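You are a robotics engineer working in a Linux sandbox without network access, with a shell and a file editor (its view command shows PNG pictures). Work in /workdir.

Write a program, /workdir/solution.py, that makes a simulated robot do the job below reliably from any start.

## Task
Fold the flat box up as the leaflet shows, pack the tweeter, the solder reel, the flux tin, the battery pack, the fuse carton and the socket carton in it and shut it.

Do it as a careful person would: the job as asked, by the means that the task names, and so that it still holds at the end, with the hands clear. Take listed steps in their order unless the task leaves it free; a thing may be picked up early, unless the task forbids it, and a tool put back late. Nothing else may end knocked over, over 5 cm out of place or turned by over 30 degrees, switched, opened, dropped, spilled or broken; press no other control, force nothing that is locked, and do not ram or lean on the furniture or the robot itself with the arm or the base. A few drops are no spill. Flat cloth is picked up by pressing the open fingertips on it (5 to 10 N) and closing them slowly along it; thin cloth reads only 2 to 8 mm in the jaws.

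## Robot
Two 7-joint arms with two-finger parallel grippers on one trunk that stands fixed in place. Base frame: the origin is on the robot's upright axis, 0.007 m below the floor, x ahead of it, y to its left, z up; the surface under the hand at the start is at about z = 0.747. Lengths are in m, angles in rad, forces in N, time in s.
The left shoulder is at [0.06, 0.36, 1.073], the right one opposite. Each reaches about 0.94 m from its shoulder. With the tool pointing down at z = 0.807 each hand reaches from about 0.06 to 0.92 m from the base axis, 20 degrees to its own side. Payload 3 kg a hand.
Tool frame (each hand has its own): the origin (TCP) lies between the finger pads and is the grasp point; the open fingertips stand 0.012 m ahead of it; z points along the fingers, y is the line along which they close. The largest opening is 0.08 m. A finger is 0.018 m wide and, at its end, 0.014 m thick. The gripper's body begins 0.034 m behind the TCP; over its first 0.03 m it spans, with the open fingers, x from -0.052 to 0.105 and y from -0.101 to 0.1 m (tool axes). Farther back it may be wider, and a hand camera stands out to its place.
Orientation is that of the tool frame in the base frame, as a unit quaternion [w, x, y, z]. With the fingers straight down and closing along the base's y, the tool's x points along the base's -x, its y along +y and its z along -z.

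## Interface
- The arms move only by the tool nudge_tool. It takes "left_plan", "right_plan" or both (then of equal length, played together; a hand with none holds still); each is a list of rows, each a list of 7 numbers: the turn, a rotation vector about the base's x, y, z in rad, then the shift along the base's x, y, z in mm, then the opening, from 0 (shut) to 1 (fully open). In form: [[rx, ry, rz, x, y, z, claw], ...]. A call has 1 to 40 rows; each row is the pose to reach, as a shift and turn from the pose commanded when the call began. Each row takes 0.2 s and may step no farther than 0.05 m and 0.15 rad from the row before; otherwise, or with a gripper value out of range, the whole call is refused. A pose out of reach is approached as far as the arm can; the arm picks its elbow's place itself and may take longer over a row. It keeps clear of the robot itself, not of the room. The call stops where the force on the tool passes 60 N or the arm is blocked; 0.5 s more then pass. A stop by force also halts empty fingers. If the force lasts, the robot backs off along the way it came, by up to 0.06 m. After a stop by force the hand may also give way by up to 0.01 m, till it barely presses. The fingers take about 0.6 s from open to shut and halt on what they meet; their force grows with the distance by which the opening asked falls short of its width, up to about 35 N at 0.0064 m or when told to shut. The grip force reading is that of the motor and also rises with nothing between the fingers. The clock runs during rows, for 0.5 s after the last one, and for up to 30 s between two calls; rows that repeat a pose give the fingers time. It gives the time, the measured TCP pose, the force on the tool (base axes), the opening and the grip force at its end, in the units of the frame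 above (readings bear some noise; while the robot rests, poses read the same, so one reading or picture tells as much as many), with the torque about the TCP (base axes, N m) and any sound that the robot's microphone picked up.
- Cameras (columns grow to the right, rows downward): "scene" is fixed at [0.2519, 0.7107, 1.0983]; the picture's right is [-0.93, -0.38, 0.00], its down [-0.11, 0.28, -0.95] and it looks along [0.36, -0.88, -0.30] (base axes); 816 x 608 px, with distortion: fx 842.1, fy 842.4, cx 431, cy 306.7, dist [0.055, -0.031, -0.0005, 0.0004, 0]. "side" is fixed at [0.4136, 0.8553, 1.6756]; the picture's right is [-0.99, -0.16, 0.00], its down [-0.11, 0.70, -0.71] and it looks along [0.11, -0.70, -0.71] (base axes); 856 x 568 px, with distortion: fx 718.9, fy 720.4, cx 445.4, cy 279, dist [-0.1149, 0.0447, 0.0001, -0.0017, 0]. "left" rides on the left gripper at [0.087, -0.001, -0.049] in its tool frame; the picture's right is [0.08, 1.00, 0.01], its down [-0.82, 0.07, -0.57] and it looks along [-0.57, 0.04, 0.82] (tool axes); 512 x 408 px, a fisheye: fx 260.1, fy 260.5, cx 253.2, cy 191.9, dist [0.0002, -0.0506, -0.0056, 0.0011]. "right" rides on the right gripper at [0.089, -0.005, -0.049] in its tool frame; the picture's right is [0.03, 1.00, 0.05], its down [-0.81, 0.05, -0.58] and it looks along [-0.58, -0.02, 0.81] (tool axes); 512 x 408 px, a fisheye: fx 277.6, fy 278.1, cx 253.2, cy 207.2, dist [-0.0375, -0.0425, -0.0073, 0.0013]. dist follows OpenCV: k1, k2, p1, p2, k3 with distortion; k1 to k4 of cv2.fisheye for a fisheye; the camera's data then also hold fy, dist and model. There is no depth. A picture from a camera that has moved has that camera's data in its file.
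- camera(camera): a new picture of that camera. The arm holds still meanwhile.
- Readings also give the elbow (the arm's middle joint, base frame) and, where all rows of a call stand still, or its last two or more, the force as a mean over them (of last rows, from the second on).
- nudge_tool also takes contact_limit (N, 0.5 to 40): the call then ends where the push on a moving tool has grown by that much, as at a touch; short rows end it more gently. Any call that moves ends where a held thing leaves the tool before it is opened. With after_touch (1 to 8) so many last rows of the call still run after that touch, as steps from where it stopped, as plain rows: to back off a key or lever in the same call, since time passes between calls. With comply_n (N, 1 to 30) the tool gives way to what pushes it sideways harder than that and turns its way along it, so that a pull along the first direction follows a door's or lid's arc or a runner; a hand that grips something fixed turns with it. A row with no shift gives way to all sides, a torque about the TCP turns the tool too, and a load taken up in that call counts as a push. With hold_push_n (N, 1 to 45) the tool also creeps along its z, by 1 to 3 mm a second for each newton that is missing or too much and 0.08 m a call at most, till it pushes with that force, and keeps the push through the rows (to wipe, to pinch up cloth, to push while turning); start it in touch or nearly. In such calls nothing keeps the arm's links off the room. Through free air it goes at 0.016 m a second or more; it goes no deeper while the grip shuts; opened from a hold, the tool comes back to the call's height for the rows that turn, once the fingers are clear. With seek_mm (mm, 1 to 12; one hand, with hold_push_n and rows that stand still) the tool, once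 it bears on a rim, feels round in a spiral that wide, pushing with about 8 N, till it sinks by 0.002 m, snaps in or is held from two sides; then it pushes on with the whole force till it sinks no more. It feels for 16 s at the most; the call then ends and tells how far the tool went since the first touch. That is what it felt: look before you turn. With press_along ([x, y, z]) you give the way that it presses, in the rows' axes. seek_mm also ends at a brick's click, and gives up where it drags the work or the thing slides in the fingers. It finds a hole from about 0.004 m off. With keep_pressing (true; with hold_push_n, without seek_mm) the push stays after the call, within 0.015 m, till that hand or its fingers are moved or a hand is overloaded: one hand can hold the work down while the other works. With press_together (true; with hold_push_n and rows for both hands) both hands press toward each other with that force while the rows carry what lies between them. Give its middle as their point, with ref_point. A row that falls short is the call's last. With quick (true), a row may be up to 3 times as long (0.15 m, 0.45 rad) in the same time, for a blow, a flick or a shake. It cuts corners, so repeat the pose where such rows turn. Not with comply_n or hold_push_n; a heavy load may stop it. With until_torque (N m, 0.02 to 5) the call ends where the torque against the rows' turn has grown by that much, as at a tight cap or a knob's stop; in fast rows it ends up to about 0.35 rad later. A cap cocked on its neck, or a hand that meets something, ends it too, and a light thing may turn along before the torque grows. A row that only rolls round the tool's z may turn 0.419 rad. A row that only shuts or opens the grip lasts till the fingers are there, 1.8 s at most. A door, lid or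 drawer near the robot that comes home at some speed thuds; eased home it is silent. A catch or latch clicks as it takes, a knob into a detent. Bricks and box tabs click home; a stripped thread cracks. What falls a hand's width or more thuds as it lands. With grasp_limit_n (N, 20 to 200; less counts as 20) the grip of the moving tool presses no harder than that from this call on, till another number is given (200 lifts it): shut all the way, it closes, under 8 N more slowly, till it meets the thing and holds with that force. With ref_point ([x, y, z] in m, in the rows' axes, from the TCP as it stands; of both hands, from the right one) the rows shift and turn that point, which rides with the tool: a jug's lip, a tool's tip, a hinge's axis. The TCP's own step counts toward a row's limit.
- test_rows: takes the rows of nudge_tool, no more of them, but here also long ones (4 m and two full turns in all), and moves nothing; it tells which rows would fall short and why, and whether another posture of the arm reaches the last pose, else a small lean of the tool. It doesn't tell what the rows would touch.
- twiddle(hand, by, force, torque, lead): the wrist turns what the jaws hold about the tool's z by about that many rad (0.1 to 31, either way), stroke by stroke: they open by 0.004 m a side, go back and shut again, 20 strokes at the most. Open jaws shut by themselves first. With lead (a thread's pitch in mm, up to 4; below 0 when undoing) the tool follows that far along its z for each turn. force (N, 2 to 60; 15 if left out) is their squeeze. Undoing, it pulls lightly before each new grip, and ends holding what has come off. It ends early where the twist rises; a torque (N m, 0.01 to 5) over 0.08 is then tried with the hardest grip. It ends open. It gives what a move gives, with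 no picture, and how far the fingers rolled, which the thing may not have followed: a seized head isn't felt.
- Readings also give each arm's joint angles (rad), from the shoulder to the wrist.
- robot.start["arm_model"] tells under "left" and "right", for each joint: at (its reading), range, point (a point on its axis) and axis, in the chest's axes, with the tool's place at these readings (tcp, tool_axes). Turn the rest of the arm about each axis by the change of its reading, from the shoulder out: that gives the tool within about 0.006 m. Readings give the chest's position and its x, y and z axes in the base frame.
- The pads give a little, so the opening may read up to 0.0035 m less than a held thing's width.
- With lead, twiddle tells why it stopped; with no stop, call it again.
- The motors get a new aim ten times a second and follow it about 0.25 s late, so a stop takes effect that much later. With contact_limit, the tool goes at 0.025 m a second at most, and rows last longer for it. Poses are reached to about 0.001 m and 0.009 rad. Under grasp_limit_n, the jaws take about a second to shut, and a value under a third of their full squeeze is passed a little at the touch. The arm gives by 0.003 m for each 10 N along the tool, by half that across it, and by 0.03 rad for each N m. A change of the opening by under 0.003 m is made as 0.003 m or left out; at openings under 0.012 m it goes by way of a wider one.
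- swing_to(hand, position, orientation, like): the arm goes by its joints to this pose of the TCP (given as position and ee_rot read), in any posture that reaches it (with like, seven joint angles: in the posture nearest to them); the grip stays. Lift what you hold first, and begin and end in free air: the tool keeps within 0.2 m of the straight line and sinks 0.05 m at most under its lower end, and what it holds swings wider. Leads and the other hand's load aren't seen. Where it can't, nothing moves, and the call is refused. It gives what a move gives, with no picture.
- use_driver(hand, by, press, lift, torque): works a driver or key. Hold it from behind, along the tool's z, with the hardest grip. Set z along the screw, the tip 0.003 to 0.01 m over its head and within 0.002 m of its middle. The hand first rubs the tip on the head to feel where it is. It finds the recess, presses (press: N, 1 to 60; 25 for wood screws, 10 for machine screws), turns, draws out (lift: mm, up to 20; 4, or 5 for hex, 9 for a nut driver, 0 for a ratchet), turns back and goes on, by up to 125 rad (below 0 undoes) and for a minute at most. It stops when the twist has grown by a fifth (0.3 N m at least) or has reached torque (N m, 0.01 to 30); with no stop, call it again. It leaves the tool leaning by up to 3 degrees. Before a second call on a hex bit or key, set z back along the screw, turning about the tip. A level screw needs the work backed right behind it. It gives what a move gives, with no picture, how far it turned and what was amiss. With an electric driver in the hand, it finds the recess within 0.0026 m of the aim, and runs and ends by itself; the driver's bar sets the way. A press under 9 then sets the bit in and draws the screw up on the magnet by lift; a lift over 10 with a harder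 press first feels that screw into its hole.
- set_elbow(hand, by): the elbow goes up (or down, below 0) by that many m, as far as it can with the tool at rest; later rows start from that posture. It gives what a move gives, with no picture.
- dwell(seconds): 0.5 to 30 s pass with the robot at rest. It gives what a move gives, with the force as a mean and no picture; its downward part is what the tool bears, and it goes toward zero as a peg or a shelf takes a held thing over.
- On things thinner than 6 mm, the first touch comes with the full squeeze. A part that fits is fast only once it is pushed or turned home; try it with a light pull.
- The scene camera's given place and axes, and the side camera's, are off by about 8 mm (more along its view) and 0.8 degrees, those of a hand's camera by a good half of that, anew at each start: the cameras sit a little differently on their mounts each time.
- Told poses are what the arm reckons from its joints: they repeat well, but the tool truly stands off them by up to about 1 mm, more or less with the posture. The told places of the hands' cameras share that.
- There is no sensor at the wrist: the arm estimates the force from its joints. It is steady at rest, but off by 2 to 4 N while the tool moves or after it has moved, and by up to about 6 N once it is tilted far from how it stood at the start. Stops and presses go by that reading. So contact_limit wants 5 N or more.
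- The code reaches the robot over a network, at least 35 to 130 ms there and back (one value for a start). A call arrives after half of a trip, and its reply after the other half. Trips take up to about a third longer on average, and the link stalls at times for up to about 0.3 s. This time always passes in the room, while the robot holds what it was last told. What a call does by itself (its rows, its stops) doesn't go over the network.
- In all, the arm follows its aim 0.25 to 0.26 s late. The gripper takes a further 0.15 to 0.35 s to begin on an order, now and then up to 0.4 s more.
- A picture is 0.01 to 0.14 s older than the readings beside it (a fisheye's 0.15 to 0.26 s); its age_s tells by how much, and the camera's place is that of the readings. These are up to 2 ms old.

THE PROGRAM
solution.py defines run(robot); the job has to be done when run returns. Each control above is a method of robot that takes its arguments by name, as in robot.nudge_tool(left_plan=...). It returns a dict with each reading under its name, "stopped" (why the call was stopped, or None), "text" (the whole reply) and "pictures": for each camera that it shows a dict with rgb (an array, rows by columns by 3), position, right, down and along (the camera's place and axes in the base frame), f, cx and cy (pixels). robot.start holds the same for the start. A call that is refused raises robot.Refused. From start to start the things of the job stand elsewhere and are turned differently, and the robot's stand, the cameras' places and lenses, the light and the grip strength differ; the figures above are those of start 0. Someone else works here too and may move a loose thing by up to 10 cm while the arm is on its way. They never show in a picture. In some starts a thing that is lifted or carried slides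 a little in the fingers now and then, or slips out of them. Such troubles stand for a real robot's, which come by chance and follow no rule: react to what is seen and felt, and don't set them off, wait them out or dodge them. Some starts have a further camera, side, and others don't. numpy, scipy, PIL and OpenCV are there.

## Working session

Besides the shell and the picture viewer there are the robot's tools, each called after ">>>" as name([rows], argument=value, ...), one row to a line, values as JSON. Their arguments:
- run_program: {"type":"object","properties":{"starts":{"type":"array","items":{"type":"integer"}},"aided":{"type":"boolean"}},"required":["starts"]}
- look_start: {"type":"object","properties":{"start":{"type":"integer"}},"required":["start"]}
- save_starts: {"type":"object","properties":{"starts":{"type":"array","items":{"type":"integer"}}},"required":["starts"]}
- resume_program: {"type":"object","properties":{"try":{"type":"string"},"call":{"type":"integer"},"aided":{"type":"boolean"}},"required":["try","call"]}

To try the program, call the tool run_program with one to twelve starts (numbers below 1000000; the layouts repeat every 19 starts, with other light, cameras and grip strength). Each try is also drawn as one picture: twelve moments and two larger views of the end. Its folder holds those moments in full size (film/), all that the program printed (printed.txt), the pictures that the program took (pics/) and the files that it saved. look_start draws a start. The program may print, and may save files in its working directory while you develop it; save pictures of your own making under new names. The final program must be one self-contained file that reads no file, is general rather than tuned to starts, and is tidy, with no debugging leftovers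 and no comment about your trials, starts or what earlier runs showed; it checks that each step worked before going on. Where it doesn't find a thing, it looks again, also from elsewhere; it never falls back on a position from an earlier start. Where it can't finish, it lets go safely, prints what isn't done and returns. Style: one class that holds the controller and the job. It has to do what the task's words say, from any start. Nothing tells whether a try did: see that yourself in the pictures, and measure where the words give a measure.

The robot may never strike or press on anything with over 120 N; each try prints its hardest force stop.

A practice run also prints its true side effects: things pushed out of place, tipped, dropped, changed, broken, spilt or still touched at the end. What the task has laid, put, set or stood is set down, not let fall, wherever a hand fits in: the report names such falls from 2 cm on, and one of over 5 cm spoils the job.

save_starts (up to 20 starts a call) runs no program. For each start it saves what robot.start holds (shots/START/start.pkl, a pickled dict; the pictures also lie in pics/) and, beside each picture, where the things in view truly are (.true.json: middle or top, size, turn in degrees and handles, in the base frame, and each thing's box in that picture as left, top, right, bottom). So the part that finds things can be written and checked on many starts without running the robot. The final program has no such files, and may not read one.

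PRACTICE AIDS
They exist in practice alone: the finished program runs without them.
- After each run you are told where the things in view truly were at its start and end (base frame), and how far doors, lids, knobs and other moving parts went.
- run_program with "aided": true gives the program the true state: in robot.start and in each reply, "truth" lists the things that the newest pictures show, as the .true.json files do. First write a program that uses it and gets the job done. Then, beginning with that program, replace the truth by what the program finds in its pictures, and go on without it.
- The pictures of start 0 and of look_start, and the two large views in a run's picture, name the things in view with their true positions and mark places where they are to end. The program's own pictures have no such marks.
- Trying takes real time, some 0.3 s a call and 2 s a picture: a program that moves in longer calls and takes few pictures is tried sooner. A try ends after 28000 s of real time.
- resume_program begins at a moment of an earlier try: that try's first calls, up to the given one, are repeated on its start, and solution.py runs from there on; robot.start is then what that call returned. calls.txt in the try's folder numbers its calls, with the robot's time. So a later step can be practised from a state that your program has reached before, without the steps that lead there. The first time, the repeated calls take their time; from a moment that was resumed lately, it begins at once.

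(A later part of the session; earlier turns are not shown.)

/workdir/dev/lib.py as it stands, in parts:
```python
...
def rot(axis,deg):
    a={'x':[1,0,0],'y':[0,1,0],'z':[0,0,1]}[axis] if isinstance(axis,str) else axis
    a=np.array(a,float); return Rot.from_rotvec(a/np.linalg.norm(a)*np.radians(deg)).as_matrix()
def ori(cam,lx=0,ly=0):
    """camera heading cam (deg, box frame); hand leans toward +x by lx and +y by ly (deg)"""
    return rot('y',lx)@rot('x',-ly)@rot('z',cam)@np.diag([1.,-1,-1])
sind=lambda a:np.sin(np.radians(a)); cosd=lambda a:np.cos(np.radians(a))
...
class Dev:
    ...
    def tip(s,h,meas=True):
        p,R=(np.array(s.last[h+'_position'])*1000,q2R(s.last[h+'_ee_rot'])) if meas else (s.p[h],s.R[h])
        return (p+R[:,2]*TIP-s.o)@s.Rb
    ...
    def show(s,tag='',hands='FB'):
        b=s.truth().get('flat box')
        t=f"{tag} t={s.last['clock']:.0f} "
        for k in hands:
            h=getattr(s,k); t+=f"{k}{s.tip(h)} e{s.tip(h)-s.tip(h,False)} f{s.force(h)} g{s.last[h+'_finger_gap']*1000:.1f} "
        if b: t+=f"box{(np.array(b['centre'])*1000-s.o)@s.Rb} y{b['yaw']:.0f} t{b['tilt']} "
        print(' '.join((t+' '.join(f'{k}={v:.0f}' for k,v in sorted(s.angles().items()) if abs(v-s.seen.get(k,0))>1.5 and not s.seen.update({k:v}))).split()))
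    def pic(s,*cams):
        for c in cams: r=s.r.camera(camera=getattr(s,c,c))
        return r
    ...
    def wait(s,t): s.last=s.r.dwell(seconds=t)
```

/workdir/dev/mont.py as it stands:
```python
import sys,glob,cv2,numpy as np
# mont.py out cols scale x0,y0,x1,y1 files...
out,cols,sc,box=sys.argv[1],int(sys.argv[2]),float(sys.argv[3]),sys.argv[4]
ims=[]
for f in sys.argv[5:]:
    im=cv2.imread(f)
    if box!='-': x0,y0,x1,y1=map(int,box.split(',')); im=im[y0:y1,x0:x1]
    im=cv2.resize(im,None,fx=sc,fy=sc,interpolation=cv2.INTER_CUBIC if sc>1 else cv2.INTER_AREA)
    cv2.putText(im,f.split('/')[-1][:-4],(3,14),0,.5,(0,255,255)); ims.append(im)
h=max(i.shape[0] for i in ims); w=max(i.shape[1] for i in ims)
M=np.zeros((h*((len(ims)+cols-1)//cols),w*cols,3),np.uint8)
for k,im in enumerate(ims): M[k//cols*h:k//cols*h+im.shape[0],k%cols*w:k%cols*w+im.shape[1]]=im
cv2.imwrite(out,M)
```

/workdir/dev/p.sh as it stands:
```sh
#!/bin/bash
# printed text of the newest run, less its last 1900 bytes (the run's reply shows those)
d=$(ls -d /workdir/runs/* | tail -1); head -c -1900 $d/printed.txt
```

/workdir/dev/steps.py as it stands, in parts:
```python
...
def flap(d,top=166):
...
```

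>>> resume_program(try="032_start3", call=89, aided=true)

```text
start 3: the program ran to its end; ended at 254 s after 28 calls; force stops 0; side effects: none; picture: runs/034_start3/film.png
truly, at the start (base frame, m): flat box middle [0.514, 0.082, 0.746], turned 175.0 degrees; tweeter middle [0.592, 0.393, 0.756], turned -35.0 degrees; flat box inside top [0.514, 0.08, 0.748], turned 175.0 degrees; solder reel middle [0.49, 0.442, 0.755], turned 116.0 degrees; flux tin middle [0.684, -0.208, 0.753], turned 71.0 degrees; battery pack middle [0.442, 0.356, 0.753], turned 163.0 degrees; fuse carton middle [0.537, -0.282, 0.754], turned 49.0 degrees; socket carton middle [0.517, -0.361, 0.755], turned 120.0 degrees; flat box left lid wing middle [0.605, -0.133, 0.746], turned to 0.0 degrees (shut 90.0, open 0.0); flat box lid flap middle [0.488, -0.215, 0.746], turned to 0.0 degrees (shut 90.0, open 0.0); flat box lid middle [0.496, -0.121, 0.746], turned to 0.0 degrees (shut 90.0, open 0.0); flat box inner wall middle [0.528, 0.237, 0.746], turned to 0.0 degrees (shut 90.0, open 0.0); flat box right front ear middle [0.405, 0.199, 0.746], turned to -0.0 degrees (shut 90.0, open 0.0); flat box wall top middle [0.526, 0.211, 0.746], turned to -0.0 degrees (shut 90.0, open 0.0); flat box left back ear middle [0.624, -0.032, 0.746], turned to 0.0 degrees (shut 90.0, open 0.0); flat box front wall middle [0.524, 0.186, 0.746], turned to -0.0 degrees (shut 90.0, open 0.0)
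truly, at the end (base frame, m): flat box middle [0.498, 0.068, 0.746], turned -175.0 degrees; tweeter middle [0.592, 0.393, 0.756], turned -35.0 degrees; flat box inside top [0.498, 0.066, 0.748], turned -175.0 degrees; solder reel middle [0.49, 0.442, 0.755], turned 116.0 degrees; flux tin middle [0.684, -0.208, 0.753], turned 71.0 degrees; battery pack middle [0.681, 0.3, 0.753], turned 163.0 degrees; fuse carton middle [0.621, -0.33, 0.754], turned 49.0 degrees; socket carton middle [0.421, -0.36, 0.755], turned 120.0 degrees; flat box wall top middle [0.492, 0.146, 0.792], turned to 79.8 degrees (shut 90.0, open 0.0); flat box inner wall middle [0.492, 0.142, 0.771], turned to 99.2 degrees (shut 90.0, open 0.0); flat box front wall middle [0.491, 0.149, 0.769], turned to 89.5 degrees (shut 90.0, open 0.0); flat box lid flap middle [0.52, -0.209, 0.765], turned to 96.1 degrees (shut 90.0, open 0.0); flat box right front ear middle [0.423, 0.141, 0.77], turned to 89.6 degrees (shut 90.0, open 0.0); flat box left front ear middle [0.56, 0.152, 0.77], turned to 89.6 degrees (shut 90.0, open 0.0); flat box right side middle [0.401, 0.06, 0.769], turned to 88.7 degrees (shut 90.0, open 0.0); flat box left side middle [0.595, 0.076, 0.769], turned to 88.7 degrees (shut 90.0, open 0.0)
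truly, parts that move: flat box left lid wing turns from 90 (shut) to 0 (open) degrees: 0 at the start, 0 to 93.8 on the way, 93.8 at the end; flat box lid flap turns from 90 (shut) to 0 (open) degrees: 0 at the start, 0 to 162.4 on the way, 96.1 at the end; flat box lid turns from 90 (shut) to 0 (open) degrees: 0 at the start, 0 to 1.2 on the way, 0 at the end; flat box inner wall turns from 90 (shut) to 0 (open) degrees: 0 at the start, 0 to 99.2 on the way, 99.2 at the end; flat box right front ear turns from 90 (shut) to 0 (open) degrees: -0 at the start, -0 to 89.6 on the way, 89.6 at the end; flat box wall top turns from 90 (shut) to 0 (open) degrees: -0 at the start, -0 to 79.8 on the way, 79.8 at the end; flat box left back ear turns from 90 (shut) to 0 (open) degrees: 0 at the start, 0 to 78.4 on the way, 78.3 at the end; flat box front wall turns from 90 (shut) to 0 (open) degrees: -0 at the start, -0 to 89.5 on the way, 89.5 at the end
t=189 box[0. 0. 1.] y-176 t0 LBE=78 LW=94 RBE=58 RFE=90 RS=89
pre t=227 F[ -1.2 151.8 4.5] e[-1.2 1.8 13.5] f[ 9.1 -7.6 29. ] g80.0 B[ 0.1 370.1 1.7] e[ 0.1 4.6 -0.3] f[ 1.2 11.1 -3.1] g78.8 box[-1. 0.1 1. ] y-175 t0 FLAP=2 RW=85
cycle t=231 F[ -2.5 151.4 4.6] e[-2.5 1.4 13.6] f[ 6.5 -7.8 28.3] g80.0 B[ -0.3 368. 2.2] e[-0.3 2.5 0.2] f[-3.1 3.7 -2.9] g79.2 box[-2.1 -0.9 1. ] y-175 t0 FLAP=11
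arc20 t=232 F[ -2.5 151.3 4.8] e[-2.5 1.3 13.8] f[ 6.6 -8. 28.9] g80.0 B[ -0.6 366.9 6.5] e[-0.6 3.8 -1. ] f[-1.8 7.8 -4.9] g79.0 box[-2.1 -0.9 1. ] y-175 t0 FLAP=13
arc45 t=234 F[ -2.5 151.4 4.5] e[-2.5 1.4 13.5] f[ 6. -7.3 27.7] g80.0 B[ -0.7 356.3 22.5] e[-0.7 2.3 0.6] f[-2. 6.7 -1.7] g79.4 box[-2.1 -0.9 1. ] y-175 t0 FLAP=51
arc90 t=237 F[ -2.5 151.4 4.6] e[-2.5 1.4 13.6] f[ 6.3 -7.7 28.3] g80.0 B[ 0.1 327.4 32.7] e[ 0.1 1.3 -0.7] f[-2.2 4.2 -2.7] g79.6 box[-2.1 -0.9 1. ] y-175 t0 FLAP=103
150 t=239 F[ -2.5 151.4 4.5] e[-2.5 1.4 13.5] f[ 5.2 -6.9 27.2] g80.0 B[ 0.4 307.5 19. ] e[0.4 0.5 0.7] f[-0.6 2.8 -0.6] g79.6 box[-2.1 -0.9 1. ] y-175 t0 FLAP=148
   ~ clearance [ 19.2 204.9]
top t=245 B[ -0.5 302.7 11.9] e[-0.5 -0.6 1.4] f[-1.6 0.7 0.9] g80.0 box[-2.1 -1.9 1. ] y-175 t0 FLAP=162 FW=90 IW=99 LS=89 WT=80
flap t=254 box[-2.3 -4.8 1. ] y-175 t0 FLAP=96
```

```bash
cd /workdir
cat >> dev/steps.py <<'E'
def pinwall(d,x=35):
    d.go(F=[([x,-78,90],ori(-90,0,-14),80),[x,-78,60]],step=20); d.go(F=[[x,-78,41]],step=4); d.show('pinwall','F')
def back(d):
    def W(y,z,ly=0,lx=0,yaw=0,g=80):
        R=rot('z',yaw)@ori(0,lx,ly); return (np.array([0,y,z])-R@np.array([0,13.5+g/2,0.]),R,g)
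    go=lambda way,**kw:d.go(B=[W(*w) for w in way],**kw)
    go([(290,80),(290,10)]); Y=275.5
    go([(290,-.5),(Y,-.5),(Y,3)],step=4); d.show('pre','B')
    for k in range(2): go([(Y+1,3,0,0,10),(Y+1,3,0,12,10),(Y,3,0,12,0),(Y+1,3,0,12,-10),(Y+1,3,0,-12,-10),(Y,3,0,-12,0),(Y+1,3,0,-12,10),(Y+1,3,0,0,10),(Y,3)])
    d.show('cycle','B')
    for t in(30,60,96):
        go([(81.5+197*cosd(u)-3,197*sind(u)-12) for u in(t-20,t-10,t)],step=12); d.show(f'arc{t}','B')
    d.wait(4)
    go([(81.5+197*cosd(u)-3,197*sind(u)-12) for u in(85,75,65,55,45,40)],step=12); d.show('back','')
E
cat > solution.py <<'E'
import sys; sys.path.insert(0,'/workdir/dev')
from steps import *
def run(robot):
    d=Dev(robot); d.show('','')
    pinwall(d); back(d)
    d.pic('scene')
    def C(u,r=140,ly=15):
        R=ori(90,0,ly); return (np.array([-35,81.5+r*cosd(u)+1.5*sind(u),46.5+r*sind(u)-1.5*cosd(u)])+R@[8,0,0],R,80)
    d.go(B=[([-35,270,140],ori(90,0,15))])
    d.go(B=[[-35,215,150],[-35,150,177],C(90)],step=12); d.show('90','B')
    d.go(B=[C(u) for u in(105,120,135)],step=12); d.show('135','B')
    d.go(F=[[35,-80,60],[35,-130,70],[100,-220,90]],step=15); d.show('free','B')
    d.go(B=[C(u) for u in(145,155,163)],step=8); d.show('163','B')
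    for u in(170,178,183):
        d.go(B=[C(u,ly=5)],step=4); d.show(f'{u}','B')
    d.wait(5)
    d.go(B=[d.tip(d.B)+[0,0,20]],step=4); d.show('rel','B')
    d.pic('scene')
E
```

```text
(no output)
```

>>> resume_program(try="034_start3", call=116, aided=true)

```text
start 3: the program crashed; ended at 296 s after 15 calls; force stops 0; side effects: spares roll is still touched; picture: runs/035_start3/film.png
truly, at the start (base frame, m): flat box middle [0.514, 0.082, 0.746], turned 175.0 degrees; tweeter middle [0.592, 0.393, 0.756], turned -35.0 degrees; flat box inside top [0.514, 0.08, 0.748], turned 175.0 degrees; solder reel middle [0.49, 0.442, 0.755], turned 116.0 degrees; flux tin middle [0.684, -0.208, 0.753], turned 71.0 degrees; battery pack middle [0.442, 0.356, 0.753], turned 163.0 degrees; fuse carton middle [0.537, -0.282, 0.754], turned 49.0 degrees; socket carton middle [0.517, -0.361, 0.755], turned 120.0 degrees; flat box left lid wing middle [0.605, -0.133, 0.746], turned to 0.0 degrees (shut 90.0, open 0.0); flat box lid flap middle [0.488, -0.215, 0.746], turned to 0.0 degrees (shut 90.0, open 0.0); flat box lid middle [0.496, -0.121, 0.746], turned to 0.0 degrees (shut 90.0, open 0.0); flat box inner wall middle [0.528, 0.237, 0.746], turned to 0.0 degrees (shut 90.0, open 0.0); flat box right front ear middle [0.405, 0.199, 0.746], turned to -0.0 degrees (shut 90.0, open 0.0); flat box wall top middle [0.526, 0.211, 0.746], turned to -0.0 degrees (shut 90.0, open 0.0); flat box left back ear middle [0.624, -0.032, 0.746], turned to 0.0 degrees (shut 90.0, open 0.0); flat box front wall middle [0.524, 0.186, 0.746], turned to -0.0 degrees (shut 90.0, open 0.0)
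truly, at the end (base frame, m): flat box middle [0.497, 0.071, 0.746], turned -175.0 degrees; tweeter middle [0.592, 0.393, 0.756], turned -35.0 degrees; flat box inside top [0.498, 0.07, 0.748], turned -175.0 degrees; solder reel middle [0.49, 0.442, 0.755], turned 116.0 degrees; flux tin middle [0.684, -0.208, 0.753], turned 71.0 degrees; battery pack middle [0.681, 0.3, 0.753], turned 163.0 degrees; fuse carton middle [0.621, -0.33, 0.754], turned 49.0 degrees; socket carton middle [0.42, -0.36, 0.755], turned 120.0 degrees; flat box wall top middle [0.491, 0.15, 0.792], turned to 80.2 degrees (shut 90.0, open 0.0); flat box inner wall middle [0.491, 0.146, 0.77], turned to 98.7 degrees (shut 90.0, open 0.0); flat box right front ear middle [0.423, 0.144, 0.77], turned to 89.6 degrees (shut 90.0, open 0.0); flat box front wall middle [0.491, 0.153, 0.769], turned to 89.4 degrees (shut 90.0, open 0.0); flat box right side middle [0.401, 0.064, 0.769], turned to 88.7 degrees (shut 90.0, open 0.0); flat box left side middle [0.594, 0.079, 0.769], turned to 88.8 degrees (shut 90.0, open 0.0); flat box left back ear middle [0.576, -0.006, 0.769], turned to 78.3 degrees (shut 90.0, open 0.0); flat box right back ear middle [0.43, -0.026, 0.769], turned to 58.0 degrees (shut 90.0, open 0.0)
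truly, parts that move: flat box left lid wing turns from 90 (shut) to 0 (open) degrees: 0 at the start, 0 to 93.8 on the way, 93.7 at the end; flat box lid flap turns from 90 (shut) to 0 (open) degrees: 0 at the start, 0 to 162.5 on the way, 96 at the end; flat box lid turns from 90 (shut) to 0 (open) degrees: 0 at the start, 0 to 27.6 on the way, 11.3 at the end; flat box inner wall turns from 90 (shut) to 0 (open) degrees: 0 at the start, 0 to 99.2 on the way, 98.7 at the end; flat box right front ear turns from 90 (shut) to 0 (open) degrees: -0 at the start, -0 to 90.8 on the way, 89.6 at the end; flat box wall top turns from 90 (shut) to 0 (open) degrees: -0 at the start, -0 to 80.2 on the way, 80.2 at the end; flat box left back ear turns from 90 (shut) to 0 (open) degrees: 0 at the start, 0 to 78.4 on the way, 78.3 at the end; flat box front wall turns from 90 (shut) to 0 (open) degrees: -0 at the start, -0 to 90.6 on the way, 89.4 at the end
t=255 box[0. 0. 1.] y-175 t0 FLAP=96 FW=90 IW=99 LBE=78 LS=89 RFE=90 RS=89 WT=80
pinwall t=258 F[ 35.3 -78. 49. ] e[ 0.3 -0. 8. ] f[ 5.9 -1.6 21.6] g80.0 box[0. 0. 1.] y-175 t0 RBE=58
pre t=262 B[ -0.3 331.9 2.4] e[-0.3 2.9 -0.6] f[-2.2 6.7 -0.5] g79.2 box[-0.2 -2. 1. ] y-176 t0 FLAP=109 LW=94
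cycle t=271 B[ -0.2 330.2 2.7] e[-0.2 1.2 -0.3] f[-0.5 4. -0.6] g79.4 box[-0.3 -4. 1. ] y-175 t0 FLAP=112 LID=2
arc30 t=273 B[ -0.3 303.2 85.9] e[-0.3 0.6 -0.6] f[-2.9 0.3 -1.2] g80.0 box[-0.3 -4. 2. ] y-175 t0 FLAP=96 LID=28
arc60 t=276 B[ -0. 230.1 158.6] e[-0. -0.4 -0. ] f[-0.3 -1.6 -1.4] g80.0 box[-0.3 -4. 1. ] y-175 t0 LID=11
arc96 t=278 B[ 0.4 111.9 184.1] e[0.4 0.5 0.2] f[ 0. 0.1 -0.9] g80.0 box[-0.3 -4. 1. ] y-175 t0
back t=287 box[-0.3 -4. 1. ] y-175 t0
90 t=294 B[-34.7 91.2 184.5] e[0.3 0.5 0.1] f[ 0.2 -0.8 -2.6] g80.0 box[-1.3 -3.9 1. ] y-175 t0
   ! ['the right forearm leant on something, up to 58 N', 'stopped in row 1 (right hand): the arm was blocked (forearm on something outside); the commanded pose is now the measured one']
STOP t=296 F[ 33.1 -78.2 50.2] e[-1.9 -0.2 9.2] f[ 3.3 -1.1 3.9] g80.0 B[-35.7 90.1 185.2] e[0. 0. 0.] f[-0.1 -2.3 -2.8] g80.0 box[-0.3 -3. 1. ] y-175 t0
Traceback (most recent call last):
  File "solution.py", line 11, in run
    d.go(B=[C(u) for u in(105,120,135)],step=12); d.show('135','B')
    ~~~~^^^^^^^^^^^^^^^^^^^^^^^^^^^^^^^^^^^^^^^^
  File "/workdir/dev/lib.py", line 77, in go
    if not kw.get('contact_limit') and 'left the tool' not in s.last['text']: s.show('STOP'); raise RuntimeError('stopped')
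                                                                                              ^^^^^^^^^^^^^^^^^^^^^^^^^^^^^
RuntimeError: stopped
```

```bash
cd /workdir; dev/p.sh; python3 dev/mont.py dev/a.png 2 1.3 250,150,750,520 $(ls $(ls -d runs/* | tail -1)/pics/*.png | tail -2)
```

```text
t=255 box[0. 0. 1.] y
```

View /workdir/dev/a.png

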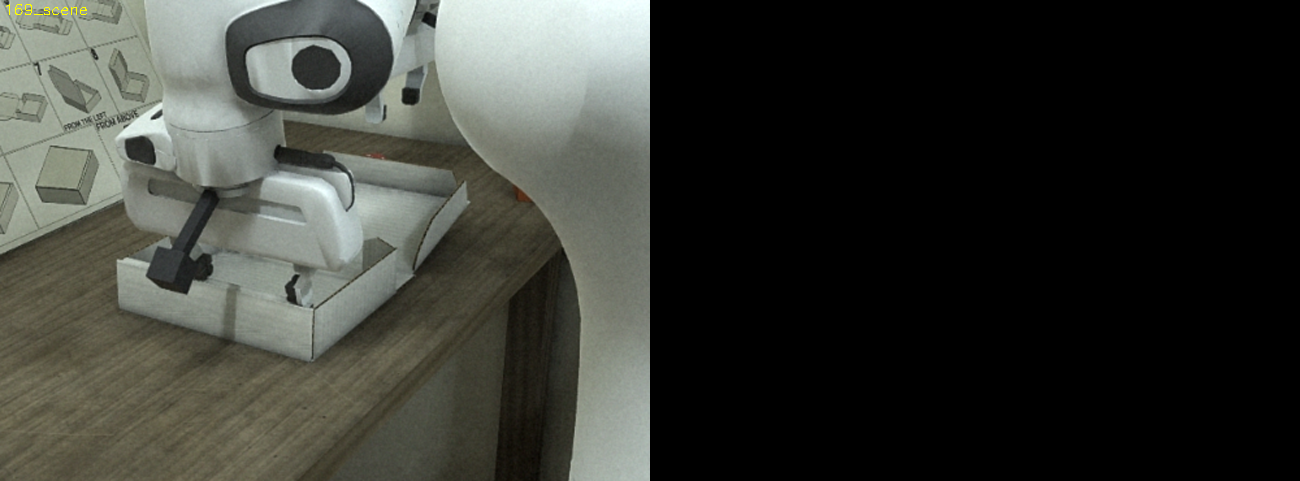

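```bash
cd /workdir; ls; ls dev; cat solution.py
```

```text
dev
pics
runs
shots
solution.py
start0
__pycache__
a.png
b.png
cam.py
cfg.py
kin.py
lib.py
m_scene.png
meet.pkl
mont.py
p.sh
steps.py
summ.py
import sys; sys.path.insert(0,'/workdir/dev')
from steps import *
def run(robot):
    d=Dev(robot); d.show('','')
    pinwall(d); back(d)
    d.pic('scene')
    def C(u,r=140,ly=15):
        R=ori(90,0,ly); return (np.array([-35,81.5+r*cosd(u)+1.5*sind(u),46.5+r*sind(u)-1.5*cosd(u)])+R@[8,0,0],R,80)
    d.go(B=[([-35,270,140],ori(90,0,15))])
    d.go(B=[[-35,215,150],[-35,150,177],C(90)],step=12); d.show('90','B')
    d.go(B=[C(u) for u in(105,120,135)],step=12); d.show('135','B')
    d.go(F=[[35,-80,60],[35,-130,70],[100,-220,90]],step=15); d.show('free','B')
    d.go(B=[C(u) for u in(145,155,163)],step=8); d.show('163','B')
    for u in(170,178,183):
        d.go(B=[C(u,ly=5)],step=4); d.show(f'{u}','B')
    d.wait(5)
    d.go(B=[d.tip(d.B)+[0,0,20]],step=4); d.show('rel','B')
    d.pic('scene')
```

```bash
cd /workdir; cat dev/lib.py; cat dev/steps.py
```

```text
import numpy as np, json, os, time
from scipy.spatial.transform import Rotation as Rot
np.set_printoptions(precision=1,suppress=True,linewidth=200)
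def q2R(q): return Rot.from_quat([q[1],q[2],q[3],q[0]]).as_matrix()
def rot(axis,deg):
    a={'x':[1,0,0],'y':[0,1,0],'z':[0,0,1]}[axis] if isinstance(axis,str) else axis
    a=np.array(a,float); return Rot.from_rotvec(a/np.linalg.norm(a)*np.radians(deg)).as_matrix()
def ori(cam,lx=0,ly=0):
    """camera heading cam (deg, box frame); hand leans toward +x by lx and +y by ly (deg)"""
    return rot('y',lx)@rot('x',-ly)@rot('z',cam)@np.diag([1.,-1,-1])
sind=lambda a:np.sin(np.radians(a)); cosd=lambda a:np.cos(np.radians(a))
H=('left','right')
TIP=12.
SHORT={'left side':'LS','right side':'RS','left front ear':'LFE','right front ear':'RFE','left back ear':'LBE','right back ear':'RBE','front wall':'FW','wall top':'WT','inner wall':'IW','back wall':'BW','lid':'LID','left lid wing':'LW','right lid wing':'RW','lid flap':'FLAP'}
SPH=np.array([(0,0,-135,47),(0,0,-190,52),(0,0,-250,52),(0,60,-122,30)]+[(0,y,z,r) for y in(-75,-50,-25,0,25,50,75) for z,r in((-85,31),(-58,26))]+[(94,0,-59,20),(60,0,-80,14),(-25,0,-58,27),(-25,0,-85,27)],float)
def gap(a,b):
    A,B=[p+SPH[:,:3]@R.T for p,R,g in(a,b)]
    return (np.linalg.norm(A[:,None]-B[None],axis=2)-SPH[:,3,None]-SPH[None,:,3]).min(),np.linalg.norm(a[0]-a[1][:,2]*210-b[0]+b[1][:,2]*210)
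class Dev:
    def __init__(s,robot,box=None):
        s.r=robot; s.last=robot.start
        if 'left_position' not in s.last: s.last=robot.dwell(seconds=.5)
        s.p={};s.R={};s.g={};s.seen={}
        for h in H: s.sync(h); s.g[h]=s.last[h+'_finger_gap']*1000
        if box is None:
            b=s.truth()['flat box']; box=[*b['centre'][:2],b['foot_top_z'][0],b['yaw']]
        s.setbox(box)
        s.F,s.B=('left','right') if s.Rb[1,1]<0 else ('right','left')
    def setbox(s,box):
        s.o=np.array(box[:3])*1000; s.Rb=rot('z',box[3]); s.yaw=box[3]
    def sync(s,h):
        s.p[h]=np.array(s.last[h+'_position'])*1000; s.R[h]=q2R(s.last[h+'_ee_rot'])
    def truth(s): return {t['name']:t for t in s.last.get('truth',[])}
    def tip(s,h,meas=True):
        p,R=(np.array(s.last[h+'_position'])*1000,q2R(s.last[h+'_ee_rot'])) if meas else (s.p[h],s.R[h])
        return (p+R[:,2]*TIP-s.o)@s.Rb
    def lori(s,h): return s.Rb.T@s.R[h]
    def force(s,h): return np.array(s.last[h+'_contact_force'])@s.Rb
    def rows(s,h,way,step,turn):
        p,R,g=s.tip(h,False),s.lori(h),s.g[h]; out=[]
        for w in way:
            if not isinstance(w,tuple): w=(w,)
            p2,R2,g2=(list(w)+[None,None])[:3]
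            p2=p if p2 is None else np.array(p2,float); R2=R if R2 is None else R2; g2=g if g2 is None else g2
            rv=Rot.from_matrix(R2@R.T).as_rotvec()
            n=max(1,int(np.ceil(np.linalg.norm(p2-p)/step-1e-6)),int(np.ceil(np.linalg.norm(rv)/turn)))
            if p2[2]<35: n=max(n,int((p[2]-p2[2])/10))
            out.append((p,R,g,p2,rv,g2,n)); p,R,g=p2,R2,g2
        return out
    def go(s,F=None,B=None,step=40,turn=.14,**kw):
        segs={h:s.rows(h,w,step,turn) for h,w in((s.F,F),(s.B,B)) if w is not None}
        same=len({len(v) for v in segs.values()})==1
        path={}
        for h,sg in segs.items():
            path[h]=[]
            for i,(p,R,g,p2,rv,g2,n) in enumerate(sg):
                if same: n=max(v[i][-1] for v in segs.values())
                for k in range(1,n+1):
                    Rk=s.Rb@Rot.from_rotvec(rv*k/n).as_matrix()@R
                    path[h].append((s.o+s.Rb@(p+(p2-p)*k/n)-Rk[:,2]*TIP,Rk,g+(g2-g)*k/n))
        n=max(map(len,path.values()))
        for h in path: path[h]+=[path[h][-1]]*(n-len(path[h]))
        g=[gap(*[path[h][i] if h in path else (s.p[h],s.R[h],s.g[h]) for h in H]) for i in range(n)]
        gm=np.min(g,0)
        if gm[0]<20 or gm[1]<185: print('   ~ clearance',gm)
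        if gm[0]<3: raise RuntimeError('hands would touch')
        for i in range(0,n,40):
            a={h+'_plan':[[*map(float,Rot.from_matrix(R@s.R[h].T).as_rotvec()),*map(float,p-s.p[h]),float(np.clip(g/80,0,1))] for p,R,g in path[h][i:i+40]] for h in path}
            s.last=s.r.nudge_tool(**a,**kw)
            for h in path: s.p[h],s.R[h],s.g[h]=path[h][i:i+40][-1]
            extra=[l for l in s.last['text'].split('\n') if not l.startswith(('left_','right_','chest','clock','left joints','right joints','stops so far'))]
            if extra: print('   !',extra)
            for h in path:
                if h+' hand out of reach' in s.last['text']: s.sync(h)
            if s.last['stopped']:
                for h in path: s.sync(h)
                if not kw.get('contact_limit') and 'left the tool' not in s.last['text']: s.show('STOP'); raise RuntimeError('stopped')
                break
        return s.last['stopped']
    def angles(s): return {SHORT[n[9:]]:t['now'] for n,t in s.truth().items() if 'now' in t and n[9:] in SHORT}
    def show(s,tag='',hands='FB'):
        b=s.truth().get('flat box')
        t=f"{tag} t={s.last['clock']:.0f} "
        for k in hands:
            h=getattr(s,k); t+=f"{k}{s.tip(h)} e{s.tip(h)-s.tip(h,False)} f{s.force(h)} g{s.last[h+'_finger_gap']*1000:.1f} "
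        if b: t+=f"box{(np.array(b['centre'])*1000-s.o)@s.Rb} y{b['yaw']:.0f} t{b['tilt']} "
        print(' '.join((t+' '.join(f'{k}={v:.0f}' for k,v in sorted(s.angles().items()) if abs(v-s.seen.get(k,0))>1.5 and not s.seen.update({k:v}))).split()))
    def pic(s,*cams):
        for c in cams: r=s.r.camera(camera=getattr(s,c,c))
        return r
    def rebox(s):
        b=s.truth()['flat box']; s.setbox([*b['centre'][:2],s.o[2]/1000,b['yaw']])
    def probe(s,F=None,B=None):
        a={}
        for h,w in((s.F,F),(s.B,B)):
            if w is None: continue
            a[h+'_plan']=[[*map(float,Rot.from_matrix(s.Rb@R@s.R[h].T).as_rotvec()),*map(float,s.o+s.Rb@(np.array(p,float)-R[:,2]*TIP)-s.p[h]),g/80] for p,R,g in w]
        return s.r.test_rows(**a)['text']
    def wait(s,t): s.last=s.r.dwell(seconds=t)
from lib import *
def pair(d,Y,hinge,length,tag):
    """both side walls or both wings"""
    E=hinge+length
    def W(s,x,z,a=0,ly=0,yaw=0):
        R=rot('z',-s*yaw)@ori(-90*s,-a*s,ly); return (np.array([s*x,Y,z])-R@np.array([0,53.5,0.]),R,80)
    def both(way,**kw): d.go(F=[W(1,*w) for w in way],B=[W(-1,*w) for w in way],**kw)
    both([(E+8,60),(E+8,10)]); both([(E+8,-.5)],step=4)
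    X=E-4.5
    both([(X,-.5),(X,4)],step=4); 
    for k in range(2):
        both([(X+1,4,0,0,10),(X+1,4,0,12,10),(X,4,0,12,0),(X+1,4,0,12,-10),(X+1,4,0,-12,-10),(X,4,0,-12,0),(X+1,4,0,-12,10),(X+1,4,0,0,10),(X,4)]); 
    def arc(*rows,**kw):
        f=lambda s,t,n,a:W(s,hinge+length*cosd(t)-n*.41,max(2,length*sind(t)-9)+(.09*n if s>0 else -.12*n),a)
        d.go(F=[f(1,*r) for r in rows],B=[f(-1,*r) for r in rows],**kw); d.show(f'arc{rows[-1][0]}')
    arc((0,11,15),(14,32,15),step=2)
    arc((25,25,12),step=2); arc((35,18,8),step=2); arc((45,14,4),(60,11,0),step=2)
    z=length*.58
    both([(hinge+8,z),(hinge-z-3,z,-6)],step=4); d.show('in')
    if tag=='wings':
        both([(hinge-z-6,z-8,-6)],step=2); d.show('in')
    d.wait(5)
    both([(hinge+20,z)],step=8); both([(hinge+20,70)]); d.show(tag,'')
def pin(d,x,y,lean=0,z=3):
    R=ori(90,0,lean)
    d.go(B=[([x,y,70],R,80),[x,y,z+9]]); d.go(B=[[x,y,z-9]],step=4)
def ear(d,k,s,e,top=132):
    """k hand, s side, e=-1 front +1 back"""
    R=ori(90*e,0,10*e)
    def P(f,z=24,off=0):
        dv=np.array([-s*sind(f),e*cosd(f)]); n=np.array([s*cosd(f),e*sind(f)])
        c=np.array([s*102,e*78.4])+42*dv+n*(off+1.5+3+11*abs(cosd(f))+6*abs(sind(f)))
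        return ([*c,z],R,0)
    go=lambda w,**kw:d.go(**{k:w},**kw)
    go([P(0,70,8),P(0,24,8)])
    go([P(f) for f in np.linspace(0,top,10)],step=12); 
    d.wait(4)
    go([P(f) for f in(110,90,70)]+[P(70,70)],step=20); d.show('  ->','')
def front(d):
    def W(y,z,ly=0,lx=0,yaw=0,g=80):
        R=rot('z',-yaw)@ori(0,lx,ly); return (np.array([0,y,z])+R@np.array([0,13.5+g/2,0.]),R,g)
    go=lambda way,**kw:d.go(F=[W(*w) for w in way],**kw)
    go([(-185,70),(-185,10)]); go([(-185,-.5),(-172,-.5),(-172,3)],step=4); d.show('pre','F')
    Y=-171.5
    for k in range(2):
        go([(Y-1,3,0,0,10),(Y-1,3,0,12,10),(Y,3,0,12,0),(Y-1,3,0,12,-10),(Y-1,3,0,-12,-10),(Y,3,0,-12,0),(Y-1,3,0,-12,10),(Y-1,3,0,0,10),(Y,3)]); 
        Y+=1
    go([(-81.5-93*cosd(u)+3,93*sind(u)-10) for u in(20,30,40,50,60,70)]+[(-94,85),(-79,88)],step=8); d.show('up','F')
    for w in((-62,85),(-52,75),(-51,66,-4),(-46,57,-8),(-42,50,-10),(-36,48,-10)):
        go([w],step=6); d.show(f'over','F')
    d.go(B=[d.tip(d.B)+[0,10,15],[0,200,80]],step=15)
    for y,z,ly in((-49.5,36,-5),(-49,22,0),(-55,16,0),(-63.5,12,0),(-70,10,0),(-75,10,0)):
        go([(y+13.5,z,ly,0,0,y+84.5)],step=4); d.show('pinch','F')
def move_item(d,k,name,xy,zb=0):
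    t=d.r.start and d.truth()[name]; h=getattr(d,k); go=lambda w,**kw:d.go(**{k:w},**kw)
    p=(np.array(t['centre'])*1000-d.o)@d.Rb; q=(np.array([*xy,0])*1000-d.o)@d.Rb
    a=(t['yaw']-d.yaw+90)%180-90
    go([([p[0],p[1],100],ori(a),60),[p[0],p[1],40]]); go([[p[0],p[1],3]],step=10); go([(None,None,0)],grasp_limit_n=20)
    go([[p[0],p[1],80],[q[0],q[1],80],[q[0],q[1],20]]); go([[q[0],q[1],3]],step=6); go([(None,None,60)],grasp_limit_n=200); go([[q[0],q[1],120]])
def flap(d,top=166):
    def W(y,z,ly=0,lx=0,yaw=0,g=80):
        R=rot('z',yaw)@ori(0,lx,ly); return (np.array([0,y,z])-R@np.array([0,13.5+g/2,0.]),R,g)
    go=lambda way,**kw:d.go(B=[W(*w) for w in way],**kw)
    go([(328,80),(328,10)])
    d.go(F=[([0,150,90],ori(-90,0,-12),80),[0,150,14]],step=25); d.go(F=[[0,150,-9]],step=4)
    Y=312
    go([(328,-.5),(Y,-.5),(Y,2)],step=4); d.show('pre')
    go([(Y+1,2,0,0,10),(Y+1,2,0,12,10),(Y,2,0,12,0),(Y+1,2,0,12,-10),(Y+1,2,0,-12,-10),(Y,2,0,-12,0),(Y+1,2,0,-12,10),(Y+1,2,0,0,10),(Y,2)]); d.show('cycle')
    for t in(20,45,90):
        go([(279.6+39.4*cosd(u)-7,max(2,39.4*sind(u)-6)) for u in(t*.7,t)],step=3); d.show(f'arc{t}')
    A=lambda u,r=31:(279.6+r*cosd(u)+1.5*sind(u),1.5+r*sind(u)-1.5*cosd(u))
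    go([A(u) for u in(110,125,140,150)],step=4); d.show('150')
    d.go(F=[[0,148,20],[0,120,90],[0,-40,90]],step=15)
    go([A(top)],step=3); d.show('top','B'); d.wait(5)
    go([A(u) for u in(150,130,110,90,70)]+[(300,80)],step=8); d.show('flap','')
def pinwall(d,x=35):
    d.go(F=[([x,-78,90],ori(-90,0,-14),80),[x,-78,60]],step=20); d.go(F=[[x,-78,41]],step=4); d.show('pinwall','F')
def back(d):
    def W(y,z,ly=0,lx=0,yaw=0,g=80):
        R=rot('z',yaw)@ori(0,lx,ly); return (np.array([0,y,z])-R@np.array([0,13.5+g/2,0.]),R,g)
    go=lambda way,**kw:d.go(B=[W(*w) for w in way],**kw)
    go([(290,80),(290,10)]); Y=275.5
    go([(290,-.5),(Y,-.5),(Y,3)],step=4); d.show('pre','B')
    for k in range(2): go([(Y+1,3,0,0,10),(Y+1,3,0,12,10),(Y,3,0,12,0),(Y+1,3,0,12,-10),(Y+1,3,0,-12,-10),(Y,3,0,-12,0),(Y+1,3,0,-12,10),(Y+1,3,0,0,10),(Y,3)])
    d.show('cycle','B')
    for t in(30,60,96):
        go([(81.5+197*cosd(u)-3,197*sind(u)-12) for u in(t-20,t-10,t)],step=12); d.show(f'arc{t}','B')
    d.wait(4)
    go([(81.5+197*cosd(u)-3,197*sind(u)-12) for u in(85,75,65,55,45,40)],step=12); d.show('back','')
```

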